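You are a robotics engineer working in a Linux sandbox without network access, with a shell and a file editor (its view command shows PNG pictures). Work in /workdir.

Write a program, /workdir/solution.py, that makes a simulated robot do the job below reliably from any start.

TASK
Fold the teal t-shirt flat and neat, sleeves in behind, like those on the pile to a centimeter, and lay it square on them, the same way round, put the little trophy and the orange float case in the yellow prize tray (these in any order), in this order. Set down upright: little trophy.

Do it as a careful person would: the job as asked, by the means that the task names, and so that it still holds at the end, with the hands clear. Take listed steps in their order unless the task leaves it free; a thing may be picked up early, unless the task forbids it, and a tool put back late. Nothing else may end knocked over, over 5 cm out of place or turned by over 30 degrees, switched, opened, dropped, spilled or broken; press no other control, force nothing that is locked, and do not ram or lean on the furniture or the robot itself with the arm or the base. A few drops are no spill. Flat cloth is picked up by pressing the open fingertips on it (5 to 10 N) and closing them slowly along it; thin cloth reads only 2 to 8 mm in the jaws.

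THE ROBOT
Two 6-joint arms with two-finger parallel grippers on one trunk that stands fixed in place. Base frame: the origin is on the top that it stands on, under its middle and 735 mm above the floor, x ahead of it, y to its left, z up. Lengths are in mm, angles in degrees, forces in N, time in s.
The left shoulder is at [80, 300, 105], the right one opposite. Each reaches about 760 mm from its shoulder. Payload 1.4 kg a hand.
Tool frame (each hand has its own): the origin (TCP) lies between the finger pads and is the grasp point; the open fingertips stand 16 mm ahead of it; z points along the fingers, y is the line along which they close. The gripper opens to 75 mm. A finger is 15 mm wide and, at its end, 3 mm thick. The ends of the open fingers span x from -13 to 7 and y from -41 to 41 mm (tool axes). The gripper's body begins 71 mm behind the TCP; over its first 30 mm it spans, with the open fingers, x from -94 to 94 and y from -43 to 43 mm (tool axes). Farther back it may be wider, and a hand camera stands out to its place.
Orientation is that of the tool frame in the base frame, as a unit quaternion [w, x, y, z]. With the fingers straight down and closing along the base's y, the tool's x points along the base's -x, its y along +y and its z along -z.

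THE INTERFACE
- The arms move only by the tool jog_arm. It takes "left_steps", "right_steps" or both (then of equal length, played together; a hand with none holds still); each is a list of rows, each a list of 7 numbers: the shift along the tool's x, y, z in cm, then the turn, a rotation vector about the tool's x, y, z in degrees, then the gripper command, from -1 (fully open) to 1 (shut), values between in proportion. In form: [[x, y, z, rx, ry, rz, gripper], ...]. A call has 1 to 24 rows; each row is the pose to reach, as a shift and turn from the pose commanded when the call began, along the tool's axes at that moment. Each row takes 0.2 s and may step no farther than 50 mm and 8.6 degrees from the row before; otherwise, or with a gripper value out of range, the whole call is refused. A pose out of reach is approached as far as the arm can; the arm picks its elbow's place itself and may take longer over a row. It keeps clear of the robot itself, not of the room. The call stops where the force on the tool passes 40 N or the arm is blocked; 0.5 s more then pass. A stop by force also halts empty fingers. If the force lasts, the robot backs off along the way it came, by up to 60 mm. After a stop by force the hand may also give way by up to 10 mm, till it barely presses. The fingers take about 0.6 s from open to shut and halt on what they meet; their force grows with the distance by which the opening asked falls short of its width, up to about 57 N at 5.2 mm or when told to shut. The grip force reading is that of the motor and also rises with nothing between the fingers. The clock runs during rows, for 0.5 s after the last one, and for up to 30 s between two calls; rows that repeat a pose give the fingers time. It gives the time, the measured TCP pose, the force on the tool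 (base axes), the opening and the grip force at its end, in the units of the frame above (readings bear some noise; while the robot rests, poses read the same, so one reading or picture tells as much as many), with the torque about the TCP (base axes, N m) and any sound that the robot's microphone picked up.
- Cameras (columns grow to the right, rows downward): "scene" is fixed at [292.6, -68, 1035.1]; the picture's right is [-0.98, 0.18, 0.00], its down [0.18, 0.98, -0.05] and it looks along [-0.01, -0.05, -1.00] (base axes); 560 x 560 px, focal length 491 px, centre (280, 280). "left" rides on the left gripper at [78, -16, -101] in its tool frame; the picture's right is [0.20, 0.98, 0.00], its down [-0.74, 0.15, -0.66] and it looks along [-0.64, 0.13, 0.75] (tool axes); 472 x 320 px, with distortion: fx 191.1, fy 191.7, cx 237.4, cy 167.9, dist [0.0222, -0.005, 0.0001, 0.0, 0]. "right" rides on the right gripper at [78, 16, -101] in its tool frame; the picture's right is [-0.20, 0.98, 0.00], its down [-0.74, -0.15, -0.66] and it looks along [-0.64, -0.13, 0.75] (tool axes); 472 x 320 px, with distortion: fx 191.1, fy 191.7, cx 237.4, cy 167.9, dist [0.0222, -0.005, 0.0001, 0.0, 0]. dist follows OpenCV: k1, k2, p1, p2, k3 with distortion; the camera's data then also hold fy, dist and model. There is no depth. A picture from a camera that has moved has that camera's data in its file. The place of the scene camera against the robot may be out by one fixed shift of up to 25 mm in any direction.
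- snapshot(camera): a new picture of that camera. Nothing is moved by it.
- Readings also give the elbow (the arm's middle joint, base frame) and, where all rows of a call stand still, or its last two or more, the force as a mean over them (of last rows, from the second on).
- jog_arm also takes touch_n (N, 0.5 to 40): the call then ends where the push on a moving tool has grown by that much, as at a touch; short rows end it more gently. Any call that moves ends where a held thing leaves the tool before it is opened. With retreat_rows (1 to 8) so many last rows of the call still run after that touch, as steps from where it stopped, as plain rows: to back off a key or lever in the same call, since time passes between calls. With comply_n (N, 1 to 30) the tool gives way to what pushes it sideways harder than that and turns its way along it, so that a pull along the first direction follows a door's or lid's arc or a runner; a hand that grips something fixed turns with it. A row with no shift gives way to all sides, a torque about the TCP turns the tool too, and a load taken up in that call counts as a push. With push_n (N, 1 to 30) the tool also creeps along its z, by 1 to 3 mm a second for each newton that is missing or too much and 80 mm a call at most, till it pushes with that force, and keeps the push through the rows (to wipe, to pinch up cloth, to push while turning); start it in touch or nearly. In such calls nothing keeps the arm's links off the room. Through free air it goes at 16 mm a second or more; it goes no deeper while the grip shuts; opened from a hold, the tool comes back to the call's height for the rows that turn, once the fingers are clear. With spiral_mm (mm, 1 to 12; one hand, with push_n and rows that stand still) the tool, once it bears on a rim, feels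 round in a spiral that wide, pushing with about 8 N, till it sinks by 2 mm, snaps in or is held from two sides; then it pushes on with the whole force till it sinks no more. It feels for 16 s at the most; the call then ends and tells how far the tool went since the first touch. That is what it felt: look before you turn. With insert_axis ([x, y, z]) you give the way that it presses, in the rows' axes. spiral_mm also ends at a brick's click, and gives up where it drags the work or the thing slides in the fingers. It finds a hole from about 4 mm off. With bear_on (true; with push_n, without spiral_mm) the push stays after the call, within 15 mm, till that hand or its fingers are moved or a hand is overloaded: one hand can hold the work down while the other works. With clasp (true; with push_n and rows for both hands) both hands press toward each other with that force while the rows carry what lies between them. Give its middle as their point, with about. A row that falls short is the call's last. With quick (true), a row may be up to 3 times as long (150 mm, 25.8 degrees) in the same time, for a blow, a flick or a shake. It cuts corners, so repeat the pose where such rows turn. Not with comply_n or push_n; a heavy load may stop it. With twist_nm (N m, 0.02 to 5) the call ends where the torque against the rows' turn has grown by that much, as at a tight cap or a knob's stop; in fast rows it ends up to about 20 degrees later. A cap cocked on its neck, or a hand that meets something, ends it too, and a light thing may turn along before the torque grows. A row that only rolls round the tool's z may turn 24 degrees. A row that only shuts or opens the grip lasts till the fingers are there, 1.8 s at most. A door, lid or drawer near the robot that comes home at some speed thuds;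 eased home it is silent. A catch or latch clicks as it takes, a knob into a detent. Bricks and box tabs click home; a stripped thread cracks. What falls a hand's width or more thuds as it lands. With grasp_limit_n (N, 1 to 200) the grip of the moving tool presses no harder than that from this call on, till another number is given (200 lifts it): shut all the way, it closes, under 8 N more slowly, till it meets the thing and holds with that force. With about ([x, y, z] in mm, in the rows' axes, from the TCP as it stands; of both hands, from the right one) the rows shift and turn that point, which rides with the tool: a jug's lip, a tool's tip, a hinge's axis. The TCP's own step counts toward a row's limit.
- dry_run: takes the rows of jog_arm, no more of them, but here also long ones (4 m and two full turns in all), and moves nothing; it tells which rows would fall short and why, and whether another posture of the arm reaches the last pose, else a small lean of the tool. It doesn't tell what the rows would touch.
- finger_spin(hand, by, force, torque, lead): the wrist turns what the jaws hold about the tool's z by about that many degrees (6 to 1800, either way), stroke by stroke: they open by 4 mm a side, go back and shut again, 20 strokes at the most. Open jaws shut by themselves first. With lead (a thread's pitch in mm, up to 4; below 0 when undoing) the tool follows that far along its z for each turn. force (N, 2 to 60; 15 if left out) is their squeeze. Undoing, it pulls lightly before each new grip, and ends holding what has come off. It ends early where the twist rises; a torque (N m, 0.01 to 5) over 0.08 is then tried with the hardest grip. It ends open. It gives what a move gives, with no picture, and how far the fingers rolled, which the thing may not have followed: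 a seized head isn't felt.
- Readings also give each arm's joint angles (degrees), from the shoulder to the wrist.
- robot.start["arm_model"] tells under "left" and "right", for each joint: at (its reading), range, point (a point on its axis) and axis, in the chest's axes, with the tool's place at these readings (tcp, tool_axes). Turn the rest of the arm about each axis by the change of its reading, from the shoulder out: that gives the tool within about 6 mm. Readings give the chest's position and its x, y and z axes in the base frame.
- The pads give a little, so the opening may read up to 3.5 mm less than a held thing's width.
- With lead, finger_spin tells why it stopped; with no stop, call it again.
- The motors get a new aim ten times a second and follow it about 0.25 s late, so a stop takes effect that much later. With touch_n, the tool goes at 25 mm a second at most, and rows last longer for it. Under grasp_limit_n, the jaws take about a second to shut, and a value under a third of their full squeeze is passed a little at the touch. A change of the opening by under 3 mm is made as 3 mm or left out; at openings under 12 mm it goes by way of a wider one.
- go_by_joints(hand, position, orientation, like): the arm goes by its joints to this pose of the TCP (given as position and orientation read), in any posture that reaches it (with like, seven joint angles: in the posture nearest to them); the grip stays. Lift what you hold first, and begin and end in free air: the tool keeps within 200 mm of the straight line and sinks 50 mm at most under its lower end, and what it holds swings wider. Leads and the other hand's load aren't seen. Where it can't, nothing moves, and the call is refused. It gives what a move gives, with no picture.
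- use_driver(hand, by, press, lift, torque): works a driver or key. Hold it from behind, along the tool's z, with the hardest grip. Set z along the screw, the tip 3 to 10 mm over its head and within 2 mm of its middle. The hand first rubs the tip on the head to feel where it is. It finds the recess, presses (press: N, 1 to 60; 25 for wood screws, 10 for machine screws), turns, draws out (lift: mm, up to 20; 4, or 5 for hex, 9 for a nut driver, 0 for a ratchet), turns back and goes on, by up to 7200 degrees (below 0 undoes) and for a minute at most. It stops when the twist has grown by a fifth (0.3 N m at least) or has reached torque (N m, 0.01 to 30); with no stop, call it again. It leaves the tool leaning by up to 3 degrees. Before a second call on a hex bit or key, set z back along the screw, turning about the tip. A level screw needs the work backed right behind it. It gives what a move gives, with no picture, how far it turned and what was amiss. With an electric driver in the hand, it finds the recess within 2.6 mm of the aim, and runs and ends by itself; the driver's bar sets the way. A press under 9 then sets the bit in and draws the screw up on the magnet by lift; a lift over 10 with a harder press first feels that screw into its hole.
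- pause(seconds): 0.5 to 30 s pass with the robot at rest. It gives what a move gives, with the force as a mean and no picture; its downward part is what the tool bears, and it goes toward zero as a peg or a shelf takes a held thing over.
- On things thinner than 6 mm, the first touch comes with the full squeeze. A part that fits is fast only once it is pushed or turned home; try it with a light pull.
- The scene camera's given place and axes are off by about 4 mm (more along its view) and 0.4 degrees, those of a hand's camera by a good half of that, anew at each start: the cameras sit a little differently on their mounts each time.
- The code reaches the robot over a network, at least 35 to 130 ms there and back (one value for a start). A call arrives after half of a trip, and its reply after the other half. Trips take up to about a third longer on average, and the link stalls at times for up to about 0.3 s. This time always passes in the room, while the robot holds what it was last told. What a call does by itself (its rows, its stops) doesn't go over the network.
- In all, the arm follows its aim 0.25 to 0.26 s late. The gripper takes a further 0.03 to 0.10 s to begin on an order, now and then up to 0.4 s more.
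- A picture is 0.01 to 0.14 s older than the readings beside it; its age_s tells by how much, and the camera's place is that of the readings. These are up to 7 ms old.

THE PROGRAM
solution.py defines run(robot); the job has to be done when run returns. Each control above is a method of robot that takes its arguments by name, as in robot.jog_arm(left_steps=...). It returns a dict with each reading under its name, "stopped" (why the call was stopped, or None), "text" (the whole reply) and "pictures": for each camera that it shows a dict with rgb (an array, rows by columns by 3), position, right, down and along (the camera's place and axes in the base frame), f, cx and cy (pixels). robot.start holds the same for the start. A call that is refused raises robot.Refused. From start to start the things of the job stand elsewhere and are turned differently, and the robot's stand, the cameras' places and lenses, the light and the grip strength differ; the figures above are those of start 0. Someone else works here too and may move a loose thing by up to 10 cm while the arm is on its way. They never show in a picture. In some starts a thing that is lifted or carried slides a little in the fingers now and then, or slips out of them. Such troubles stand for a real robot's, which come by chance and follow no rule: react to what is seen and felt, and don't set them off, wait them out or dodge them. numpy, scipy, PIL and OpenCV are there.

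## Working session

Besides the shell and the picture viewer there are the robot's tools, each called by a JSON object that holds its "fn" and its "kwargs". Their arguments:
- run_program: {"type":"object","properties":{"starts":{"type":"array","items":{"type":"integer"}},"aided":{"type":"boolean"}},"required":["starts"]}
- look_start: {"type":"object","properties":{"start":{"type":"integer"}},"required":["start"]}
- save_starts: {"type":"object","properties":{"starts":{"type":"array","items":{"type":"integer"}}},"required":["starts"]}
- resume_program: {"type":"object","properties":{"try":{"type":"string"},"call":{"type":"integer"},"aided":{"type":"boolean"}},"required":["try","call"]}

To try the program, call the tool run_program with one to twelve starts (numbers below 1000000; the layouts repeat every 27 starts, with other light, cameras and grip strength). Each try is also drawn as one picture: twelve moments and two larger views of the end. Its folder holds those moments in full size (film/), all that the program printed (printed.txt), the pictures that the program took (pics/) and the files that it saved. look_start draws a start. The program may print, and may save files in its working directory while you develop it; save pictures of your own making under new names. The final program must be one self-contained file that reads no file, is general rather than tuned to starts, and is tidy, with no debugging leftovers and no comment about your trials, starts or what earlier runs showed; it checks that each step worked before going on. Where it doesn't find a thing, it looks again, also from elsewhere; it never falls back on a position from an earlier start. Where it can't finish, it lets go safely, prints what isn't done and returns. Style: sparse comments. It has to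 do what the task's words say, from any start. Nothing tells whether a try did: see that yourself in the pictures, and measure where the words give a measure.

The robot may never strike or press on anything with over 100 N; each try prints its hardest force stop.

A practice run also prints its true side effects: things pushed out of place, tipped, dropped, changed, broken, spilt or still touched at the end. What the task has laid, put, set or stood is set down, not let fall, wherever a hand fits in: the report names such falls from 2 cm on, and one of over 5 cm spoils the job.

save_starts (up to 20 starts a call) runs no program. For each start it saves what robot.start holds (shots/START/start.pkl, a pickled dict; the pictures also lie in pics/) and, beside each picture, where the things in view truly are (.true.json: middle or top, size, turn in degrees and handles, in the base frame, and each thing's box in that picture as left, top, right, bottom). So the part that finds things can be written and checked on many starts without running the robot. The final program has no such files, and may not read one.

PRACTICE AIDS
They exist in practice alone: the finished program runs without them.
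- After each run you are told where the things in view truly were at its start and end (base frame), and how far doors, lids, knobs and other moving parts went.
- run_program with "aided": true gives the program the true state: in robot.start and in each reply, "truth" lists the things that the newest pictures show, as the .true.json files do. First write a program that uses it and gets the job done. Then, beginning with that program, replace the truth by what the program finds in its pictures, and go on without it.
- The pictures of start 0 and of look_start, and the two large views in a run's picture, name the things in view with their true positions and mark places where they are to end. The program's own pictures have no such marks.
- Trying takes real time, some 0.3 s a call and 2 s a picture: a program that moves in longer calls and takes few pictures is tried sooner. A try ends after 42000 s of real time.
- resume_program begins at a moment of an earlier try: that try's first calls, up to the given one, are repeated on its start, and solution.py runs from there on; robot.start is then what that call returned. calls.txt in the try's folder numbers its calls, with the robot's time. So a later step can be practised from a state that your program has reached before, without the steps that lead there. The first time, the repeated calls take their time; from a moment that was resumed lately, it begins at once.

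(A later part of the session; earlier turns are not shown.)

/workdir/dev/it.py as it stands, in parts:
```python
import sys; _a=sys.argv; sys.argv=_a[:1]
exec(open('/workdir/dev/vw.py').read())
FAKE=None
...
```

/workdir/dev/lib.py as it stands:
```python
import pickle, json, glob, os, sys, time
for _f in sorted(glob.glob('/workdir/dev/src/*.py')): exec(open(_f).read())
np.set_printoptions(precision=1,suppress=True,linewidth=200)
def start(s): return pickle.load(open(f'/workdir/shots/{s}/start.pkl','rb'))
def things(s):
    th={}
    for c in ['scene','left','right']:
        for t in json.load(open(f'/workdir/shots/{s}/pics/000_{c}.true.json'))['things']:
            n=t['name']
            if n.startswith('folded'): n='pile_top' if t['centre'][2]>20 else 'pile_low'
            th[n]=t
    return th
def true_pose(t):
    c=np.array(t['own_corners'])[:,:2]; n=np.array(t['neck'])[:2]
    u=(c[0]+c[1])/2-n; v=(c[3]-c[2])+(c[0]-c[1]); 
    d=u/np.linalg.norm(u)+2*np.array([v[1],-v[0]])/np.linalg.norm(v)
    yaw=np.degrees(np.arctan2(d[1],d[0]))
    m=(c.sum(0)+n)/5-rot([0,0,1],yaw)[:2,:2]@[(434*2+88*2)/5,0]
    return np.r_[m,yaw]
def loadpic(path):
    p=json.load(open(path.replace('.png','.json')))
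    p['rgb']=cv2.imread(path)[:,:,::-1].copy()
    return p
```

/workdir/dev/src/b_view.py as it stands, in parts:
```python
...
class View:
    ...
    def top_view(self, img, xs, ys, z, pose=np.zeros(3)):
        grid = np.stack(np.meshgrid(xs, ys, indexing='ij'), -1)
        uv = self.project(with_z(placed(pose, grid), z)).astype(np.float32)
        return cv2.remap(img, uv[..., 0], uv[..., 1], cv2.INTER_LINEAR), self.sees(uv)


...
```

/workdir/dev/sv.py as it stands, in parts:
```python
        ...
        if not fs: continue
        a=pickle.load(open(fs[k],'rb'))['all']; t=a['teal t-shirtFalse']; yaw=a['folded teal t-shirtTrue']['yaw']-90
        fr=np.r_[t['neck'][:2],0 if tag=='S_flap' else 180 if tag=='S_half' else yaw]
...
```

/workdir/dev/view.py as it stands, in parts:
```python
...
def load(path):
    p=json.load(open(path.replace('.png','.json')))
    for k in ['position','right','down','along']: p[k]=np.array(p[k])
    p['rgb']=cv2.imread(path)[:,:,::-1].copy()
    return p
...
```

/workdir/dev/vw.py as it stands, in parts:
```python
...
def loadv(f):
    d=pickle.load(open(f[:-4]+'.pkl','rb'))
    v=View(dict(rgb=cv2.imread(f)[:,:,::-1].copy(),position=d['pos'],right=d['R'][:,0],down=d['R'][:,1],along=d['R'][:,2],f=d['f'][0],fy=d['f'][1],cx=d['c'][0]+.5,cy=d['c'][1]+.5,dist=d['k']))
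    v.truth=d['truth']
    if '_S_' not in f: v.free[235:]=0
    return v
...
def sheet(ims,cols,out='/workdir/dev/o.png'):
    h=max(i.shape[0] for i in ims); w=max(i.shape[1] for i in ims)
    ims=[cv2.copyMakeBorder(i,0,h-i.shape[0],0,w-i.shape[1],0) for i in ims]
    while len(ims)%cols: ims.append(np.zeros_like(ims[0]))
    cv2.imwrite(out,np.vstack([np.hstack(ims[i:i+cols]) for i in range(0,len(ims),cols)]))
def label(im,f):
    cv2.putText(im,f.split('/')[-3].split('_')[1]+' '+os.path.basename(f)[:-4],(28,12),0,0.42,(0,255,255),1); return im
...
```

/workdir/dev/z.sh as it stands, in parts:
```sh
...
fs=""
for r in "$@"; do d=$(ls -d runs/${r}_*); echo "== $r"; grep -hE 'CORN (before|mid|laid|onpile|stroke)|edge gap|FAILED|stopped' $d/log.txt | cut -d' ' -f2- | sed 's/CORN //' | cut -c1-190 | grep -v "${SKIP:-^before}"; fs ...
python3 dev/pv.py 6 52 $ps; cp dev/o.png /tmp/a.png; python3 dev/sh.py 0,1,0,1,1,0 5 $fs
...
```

View /workdir/dev/o.png

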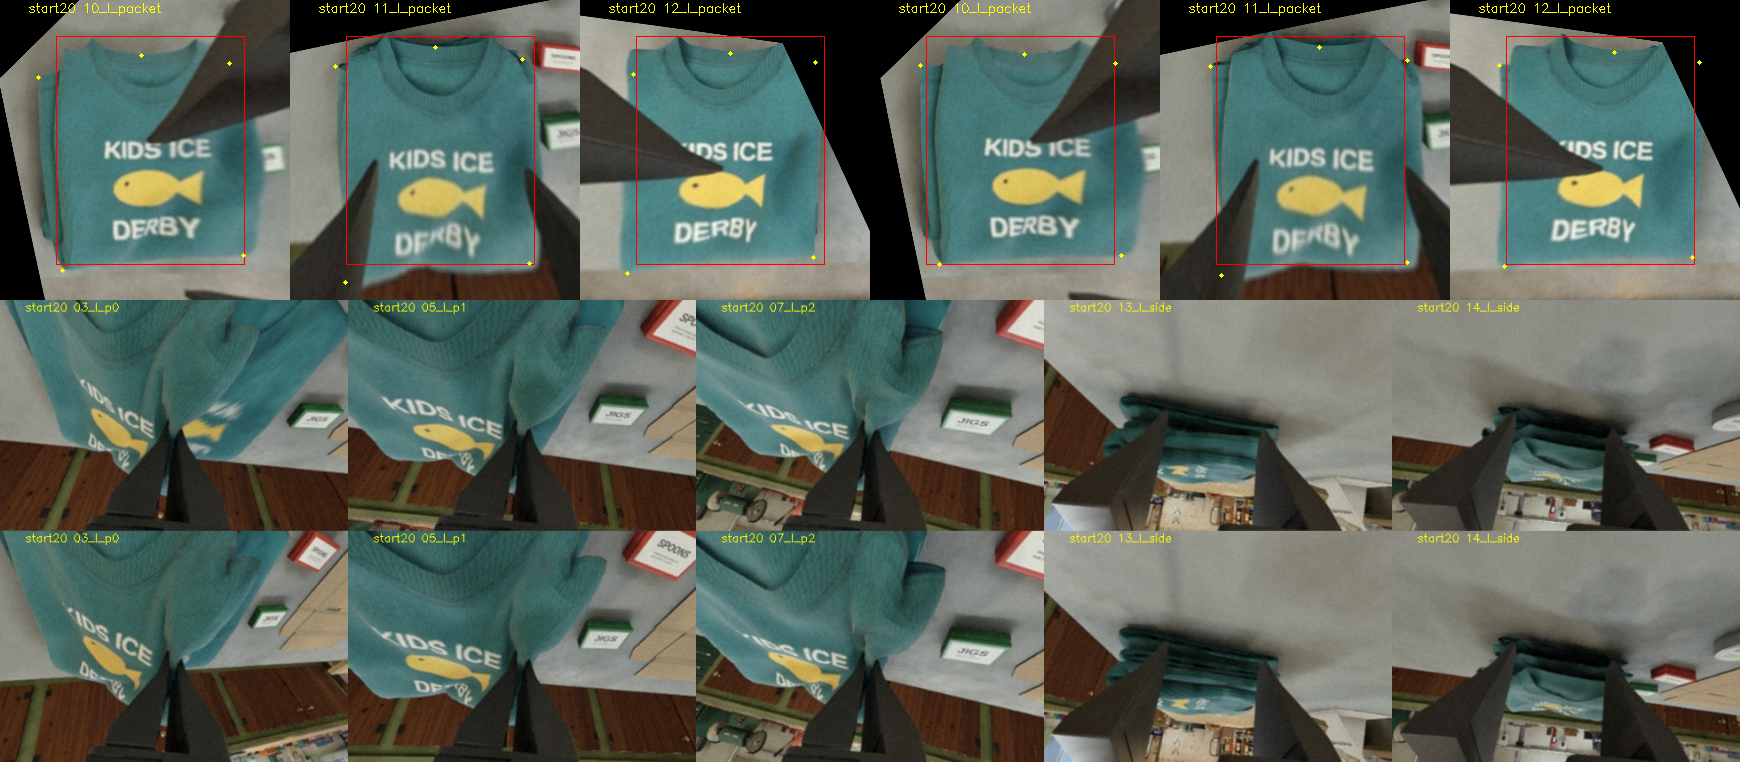

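```bash
cd /workdir; for s in 0 6 7 21 9 12 14 22 15 16 20 24; do echo "== $s"; grep -hE '^\[[0-9]+\] (pulls|fold|gaps)' runs/045_start$s/log.txt | cut -d' ' -f2- | sed 's/  */ /g; s/\.[0-9]* / /g; s/\.[0-9]*\]/]/; s/pulls/p/; s/gaps.*//' | tr '\n' ' ' | sed 's/\] *p \[\([^]]*\)\] p/]\n   p [\1] p/'; grep -h 'gaps' runs/045_start$s/log.txt | cut -d' ' -f3- | tr '\n' ' '; echo; done; grep -hE '^\[[0-9]+\] (close|search)' runs/045_start6/log.txt | cut -c1-120 | head -14
```

```text
== 0
 p [7 7] p [4 2] fold -1 [-95 -95 -95 -96 -96 -95 -95 -94 -93 -92 -89 -87]
   p [12 9] p [4 0 ] fold 1 [88 89 90 89 89 89 89 89 87 83 81 77]  [1.6, 1.9] [1.9, 0.0] [2.2] [2.5, 2.5] 
== 6
 p [10 10] p [2 1] fold 1 [97 96 96 95 94 94 94 94 94 90 89 88]
   p [0 0 ] p [0 0] fold -1 [-89 -90 -90 -90 -90 -92 -94 -94 -94 -93 -92 -91]  [1.6, 1.3] [1.9, 1.8] [2.5, 3.2] 
== 7
  p [5 5 ] p [1 0 ] fold 1 [95 99 98 95 92 92 91 90 87 84 84 84]
   p [15 15] p [1 0 ] fold -1 [-83 -86 -89 -91 -93 -95 -96 -96 -97 -96 -97 -96]  [1.7, 0.0] [2.3] [1.9, 1.9] [3.6, 2.9] 
== 21
 p [9 5] p [3 0 ] fold -1 [-95 -95 -95 -95 -94 -94 -94 -94 -93 -92 -89 -86]
   p [6 1] p [2 0 ] fold 1 [89 90 91 91 91 92 93 94 94 92 88 84]  [1.8, 1.8] [2.2, 2.2] [2.9, 2.5] 
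== 9
 p [6 2] p [1 0] fold -1 [-93 -94 -95 -95 -94 -94 -94 -93 -92 -90 -88 -86]
   p [5 0] p [0 0] fold 1 [88 89 90 90 90 91 93 94 95 95 93 90]  [1.7, 1.9] [2.2, 2.2] [2.6, 2.4] 
== 12
 p [5 5] p [1 0 ] fold 1 [97 96 97 94 94 94 93 92 93 91 89 88]
   p [0 0] p [0 0] fold -1 [-94 -95 -93 -88 -82 -77 -83 -86 -87 -87 -85 -85]  [1.6, 1.9] [1.8, 1.9] [2.9, 2.4] 
== 14
 p [4 3 ] p [1 0 ] fold 1 [95 94 93 93 93 94 94 93 92 89 87 83]
   p [14 12] p [4 0 ] fold -1 [-92 -93 -94 -93 -93 -95 -96 -94 -92 -90 -88 -87]  [1.7, 3.6] [2.5, 1.7] [2.0, 3.1] 
== 22
 p [12 13] p [0 0 ] fold 1 [96 96 95 93 92 92 93 92 91 89 87 86]
   p [11 9 ] p [2 1] fold -1 [-87 -89 -90 -92 -93 -95 -96 -97 -97 -97 -95 -96]  [1.8, 1.5] [2.1, 2.1] [2.1, 3.0] 
== 15
 p [0 0] p [0 0] fold 1 [93 94 94 94 93 93 94 93 92 90 88 85]
   p [16 20] p [0 8 ] fold -1 [-87 -87 -86 -89 -90 -92 -94 -96 -97 -97 -97 -96]  [1.8, 1.8] [1.8, 0.0] [1.8] [2.8, 2.8] 
== 16
 p [1 0 ] p [0 0] fold 1 [96 95 95 94 93 94 93 92 91 88 85 83 ]
   p [12 8] p [6 0] fold -1 [-90 -92 -93 -93 -94 -94 -95 -94 -93 -93 -91 -87]  [1.7, 2.0] [1.7, 2.0] [2.4, 3.1] 
== 20
 p [16 16] p [2 0] fold -1 [-94 -95 -95 -95 -94 -94 -93 -92 -92 -92 -91 -89]
   p [8 0 ] p [4 0 ] fold 1 [92 92 93 91 90 91 91 92 90 87 85 84]  [1.7, 1.7] [1.7, 2.0] [2.6, 2.3] 
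== 24
 p [3 0] p [2 0 ] fold 1 [95 95 95 94 93 94 93 91 90 88 84 79]
   p [2 4] p [0 0] fold -1 [-94 -97 -98 -97 -97 -97 -97 -96 -95 -94 -91 -86]  [1.6, 1.9] [1.6, 2.2] [2.6, 3.8] 
[175] search yellow prize tray [ 351.2 -458.8   40. ] 0.92 true [ 349. -459.   40.]
[175] search little trophy [ 559.9 -313.9   58. ] 0.44 true [ 559. -314. -123.]
[175] search orange float case [ 454.8 -335.7   19.5] 0.78 true [ 453. -336. -160.]
[4660] search yellow prize tray [ 350.8 -459.3   40. ] 0.92 true [ 349. -459.   40.]
[4661] search little trophy [ 559.9 -313.9   58.5] 0.44 true [ 559. -314. -123.]
[4661] search orange float case [ 454.8 -335.7   19.5] 0.78 true [ 453. -336. -160.]
[4671] close orange float case [ 452.5 -337.5   19.5] 0.63 true [ 453. -336. -160.]
[4679] close orange float case [ 451.2 -337.8   19.5] 0.68 true [ 453. -336. -160.]
[4766] search yellow prize tray [ 350.7 -459.7   40. ] 0.7 true [ 349. -459.   40.]
[4783] search little trophy [ 202.3 -571.9   21.5] 0.61 true [ 559. -314. -123.]
[4793] close little trophy [  73.1 -685.6    3.5] -0.07 true [ 559. -314. -123.]
[4804] search yellow prize tray [ 350.7 -459.7   40. ] 0.69 true [ 349. -459.   40.]
[4819] search little trophy [ 206.3 -568.5   25.5] 0.47 true [ 559. -314. -123.]
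[4830] close little trophy [  74.1 -688.4   13. ] -0.08 true [ 559. -314. -123.]
```

```bash
cd /workdir; fs=""; for s in 0 6 7 21 9 12 14 22 15 16 20 24; do fs="$fs $(ls runs/045_start$s/v/*S_flap.png | tail -1)"; done; python3 - $fs <<'EOF'
import sys; _a=sys.argv; sys.argv=_a[:1]
exec(open('/workdir/dev/vw.py').read())
ims=[]
for f in _a[1:]:
    v=loadv(f); t=pickle.load(open(f[:-4]+'.pkl','rb'))['all']['teal t-shirtFalse']; n=np.array(t['neck'][:2])
    ims.append(label(v.top_view(v.rgb,np.arange(n[0]+460,n[0]-40,-1.),np.arange(n[1]+125,n[1]-125,-1.),8)[0][:,:,::-1].copy(),f))
    cv2.putText(ims[-1],'top %d'%t['top_z'],(90,490),0,.45,(0,255,255))
sheet(ims,6); a=cv2.imread('/workdir/dev/o.png')
b=np.hstack([cv2.imread(f)[:260,50:425] for f in sorted(glob.glob('/workdir/runs/045_start6/v/*close_trophy.png'))[:4]])
cv2.imwrite('/workdir/dev/o.png',np.vstack([a,b]))
EOF
```

```text
(no output)
```

View /workdir/dev/o.png

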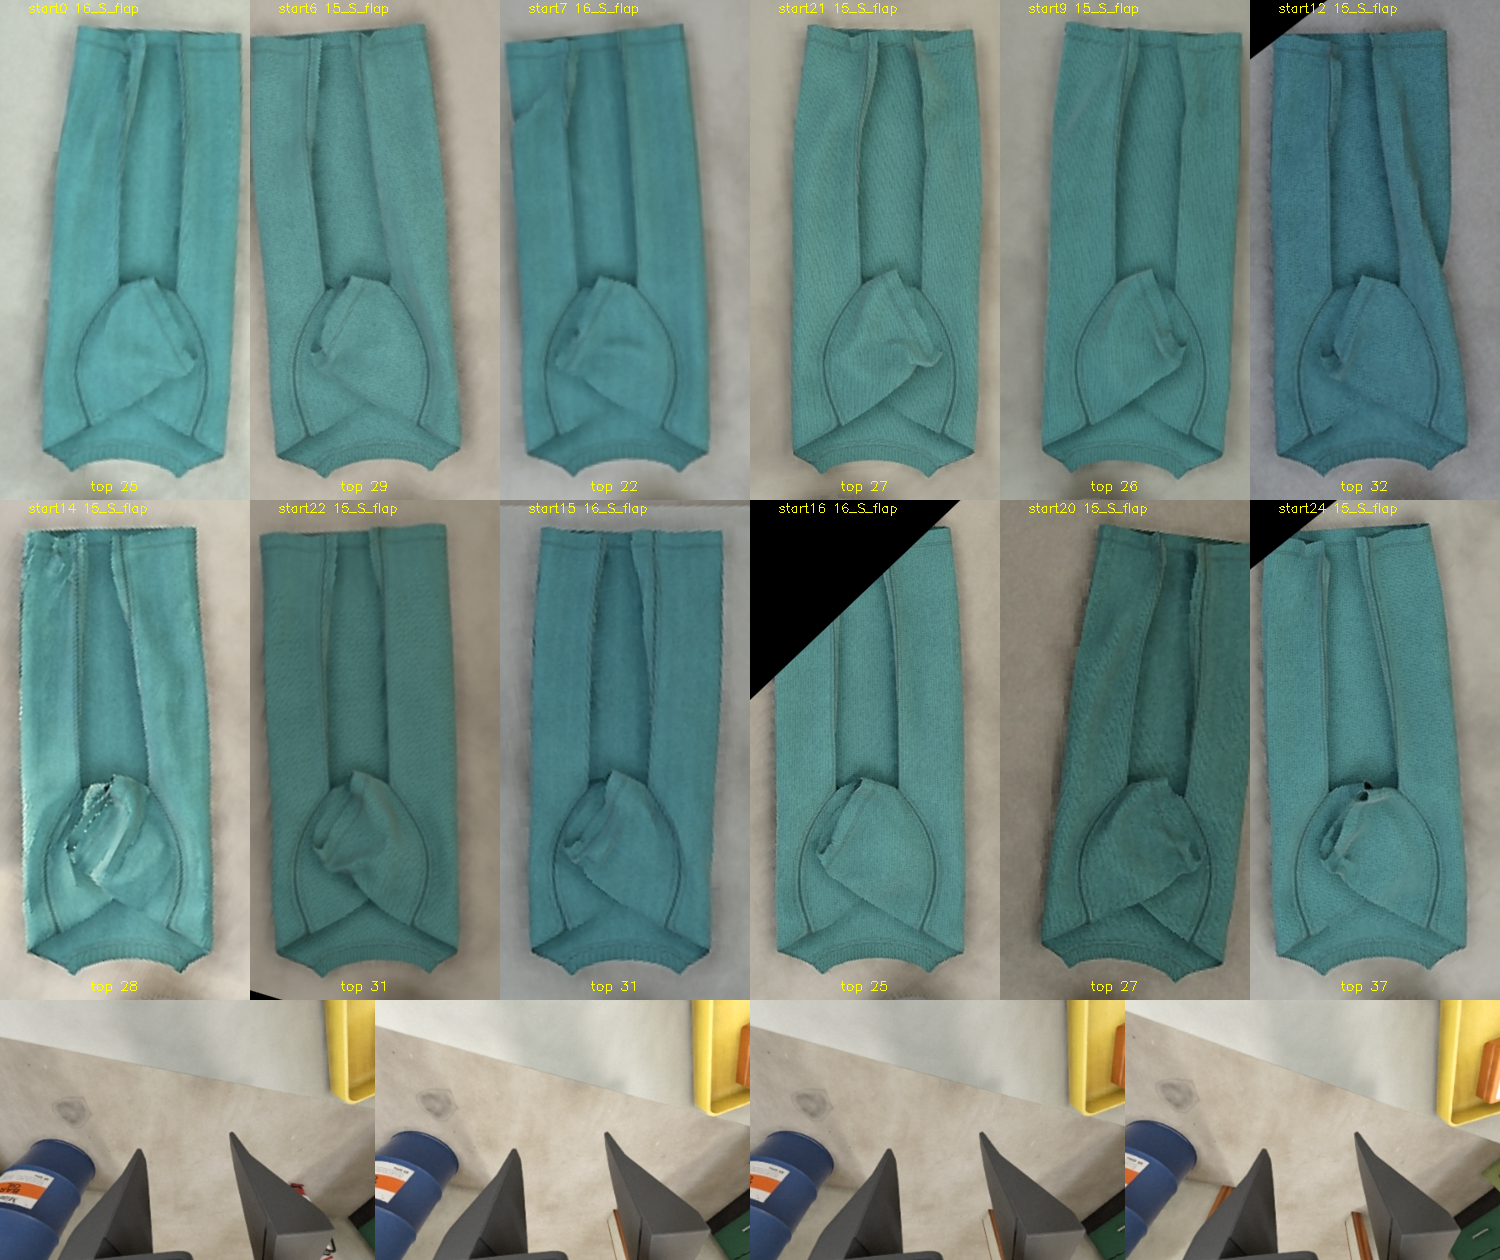

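```bash
cd /workdir; wc -l dev/src/*; cat dev/build.py
```

```text
  176 dev/src/a_kin.py
  245 dev/src/b_view.py
  233 dev/src/c_bot.py
  285 dev/src/d_find.py
  290 dev/src/e_fold.py
  195 dev/src/f_stack.py
  243 dev/src/g_main.py
 1667 total
import os, sys, pickle, glob, re
# build.py final | build.py [experiment.py] start:variant ...
src=''.join(open(f).read() for f in sorted(glob.glob('/workdir/dev/src/*.py')))
args=sys.argv[1:]
if args==['final']:
    src=''.join(l for l in src.splitlines(True) if not l.rstrip().endswith('#D'))
    src=re.sub(r'\n{4,}','\n\n\n',src)
else:
    exp=open(args.pop(0)).read() if args and args[0].endswith('.py') else ''
    table={}
    for a in args:
        s,v=a.split(':',1)
        st=pickle.load(open(f'/workdir/shots/{s}/start.pkl','rb'))
        k=round(float(st['pictures']['scene']['f']),1); assert k not in table
        table[k]=v
    src+=open('/workdir/dev/dbg.py').read()+f'\nVAR={table}\nBUILT={max(int(d[:3]) for d in os.listdir("/workdir/runs"))}\n'+exp
compile(src,'solution.py','exec')
open('/workdir/solution.py','w').write(src)
```

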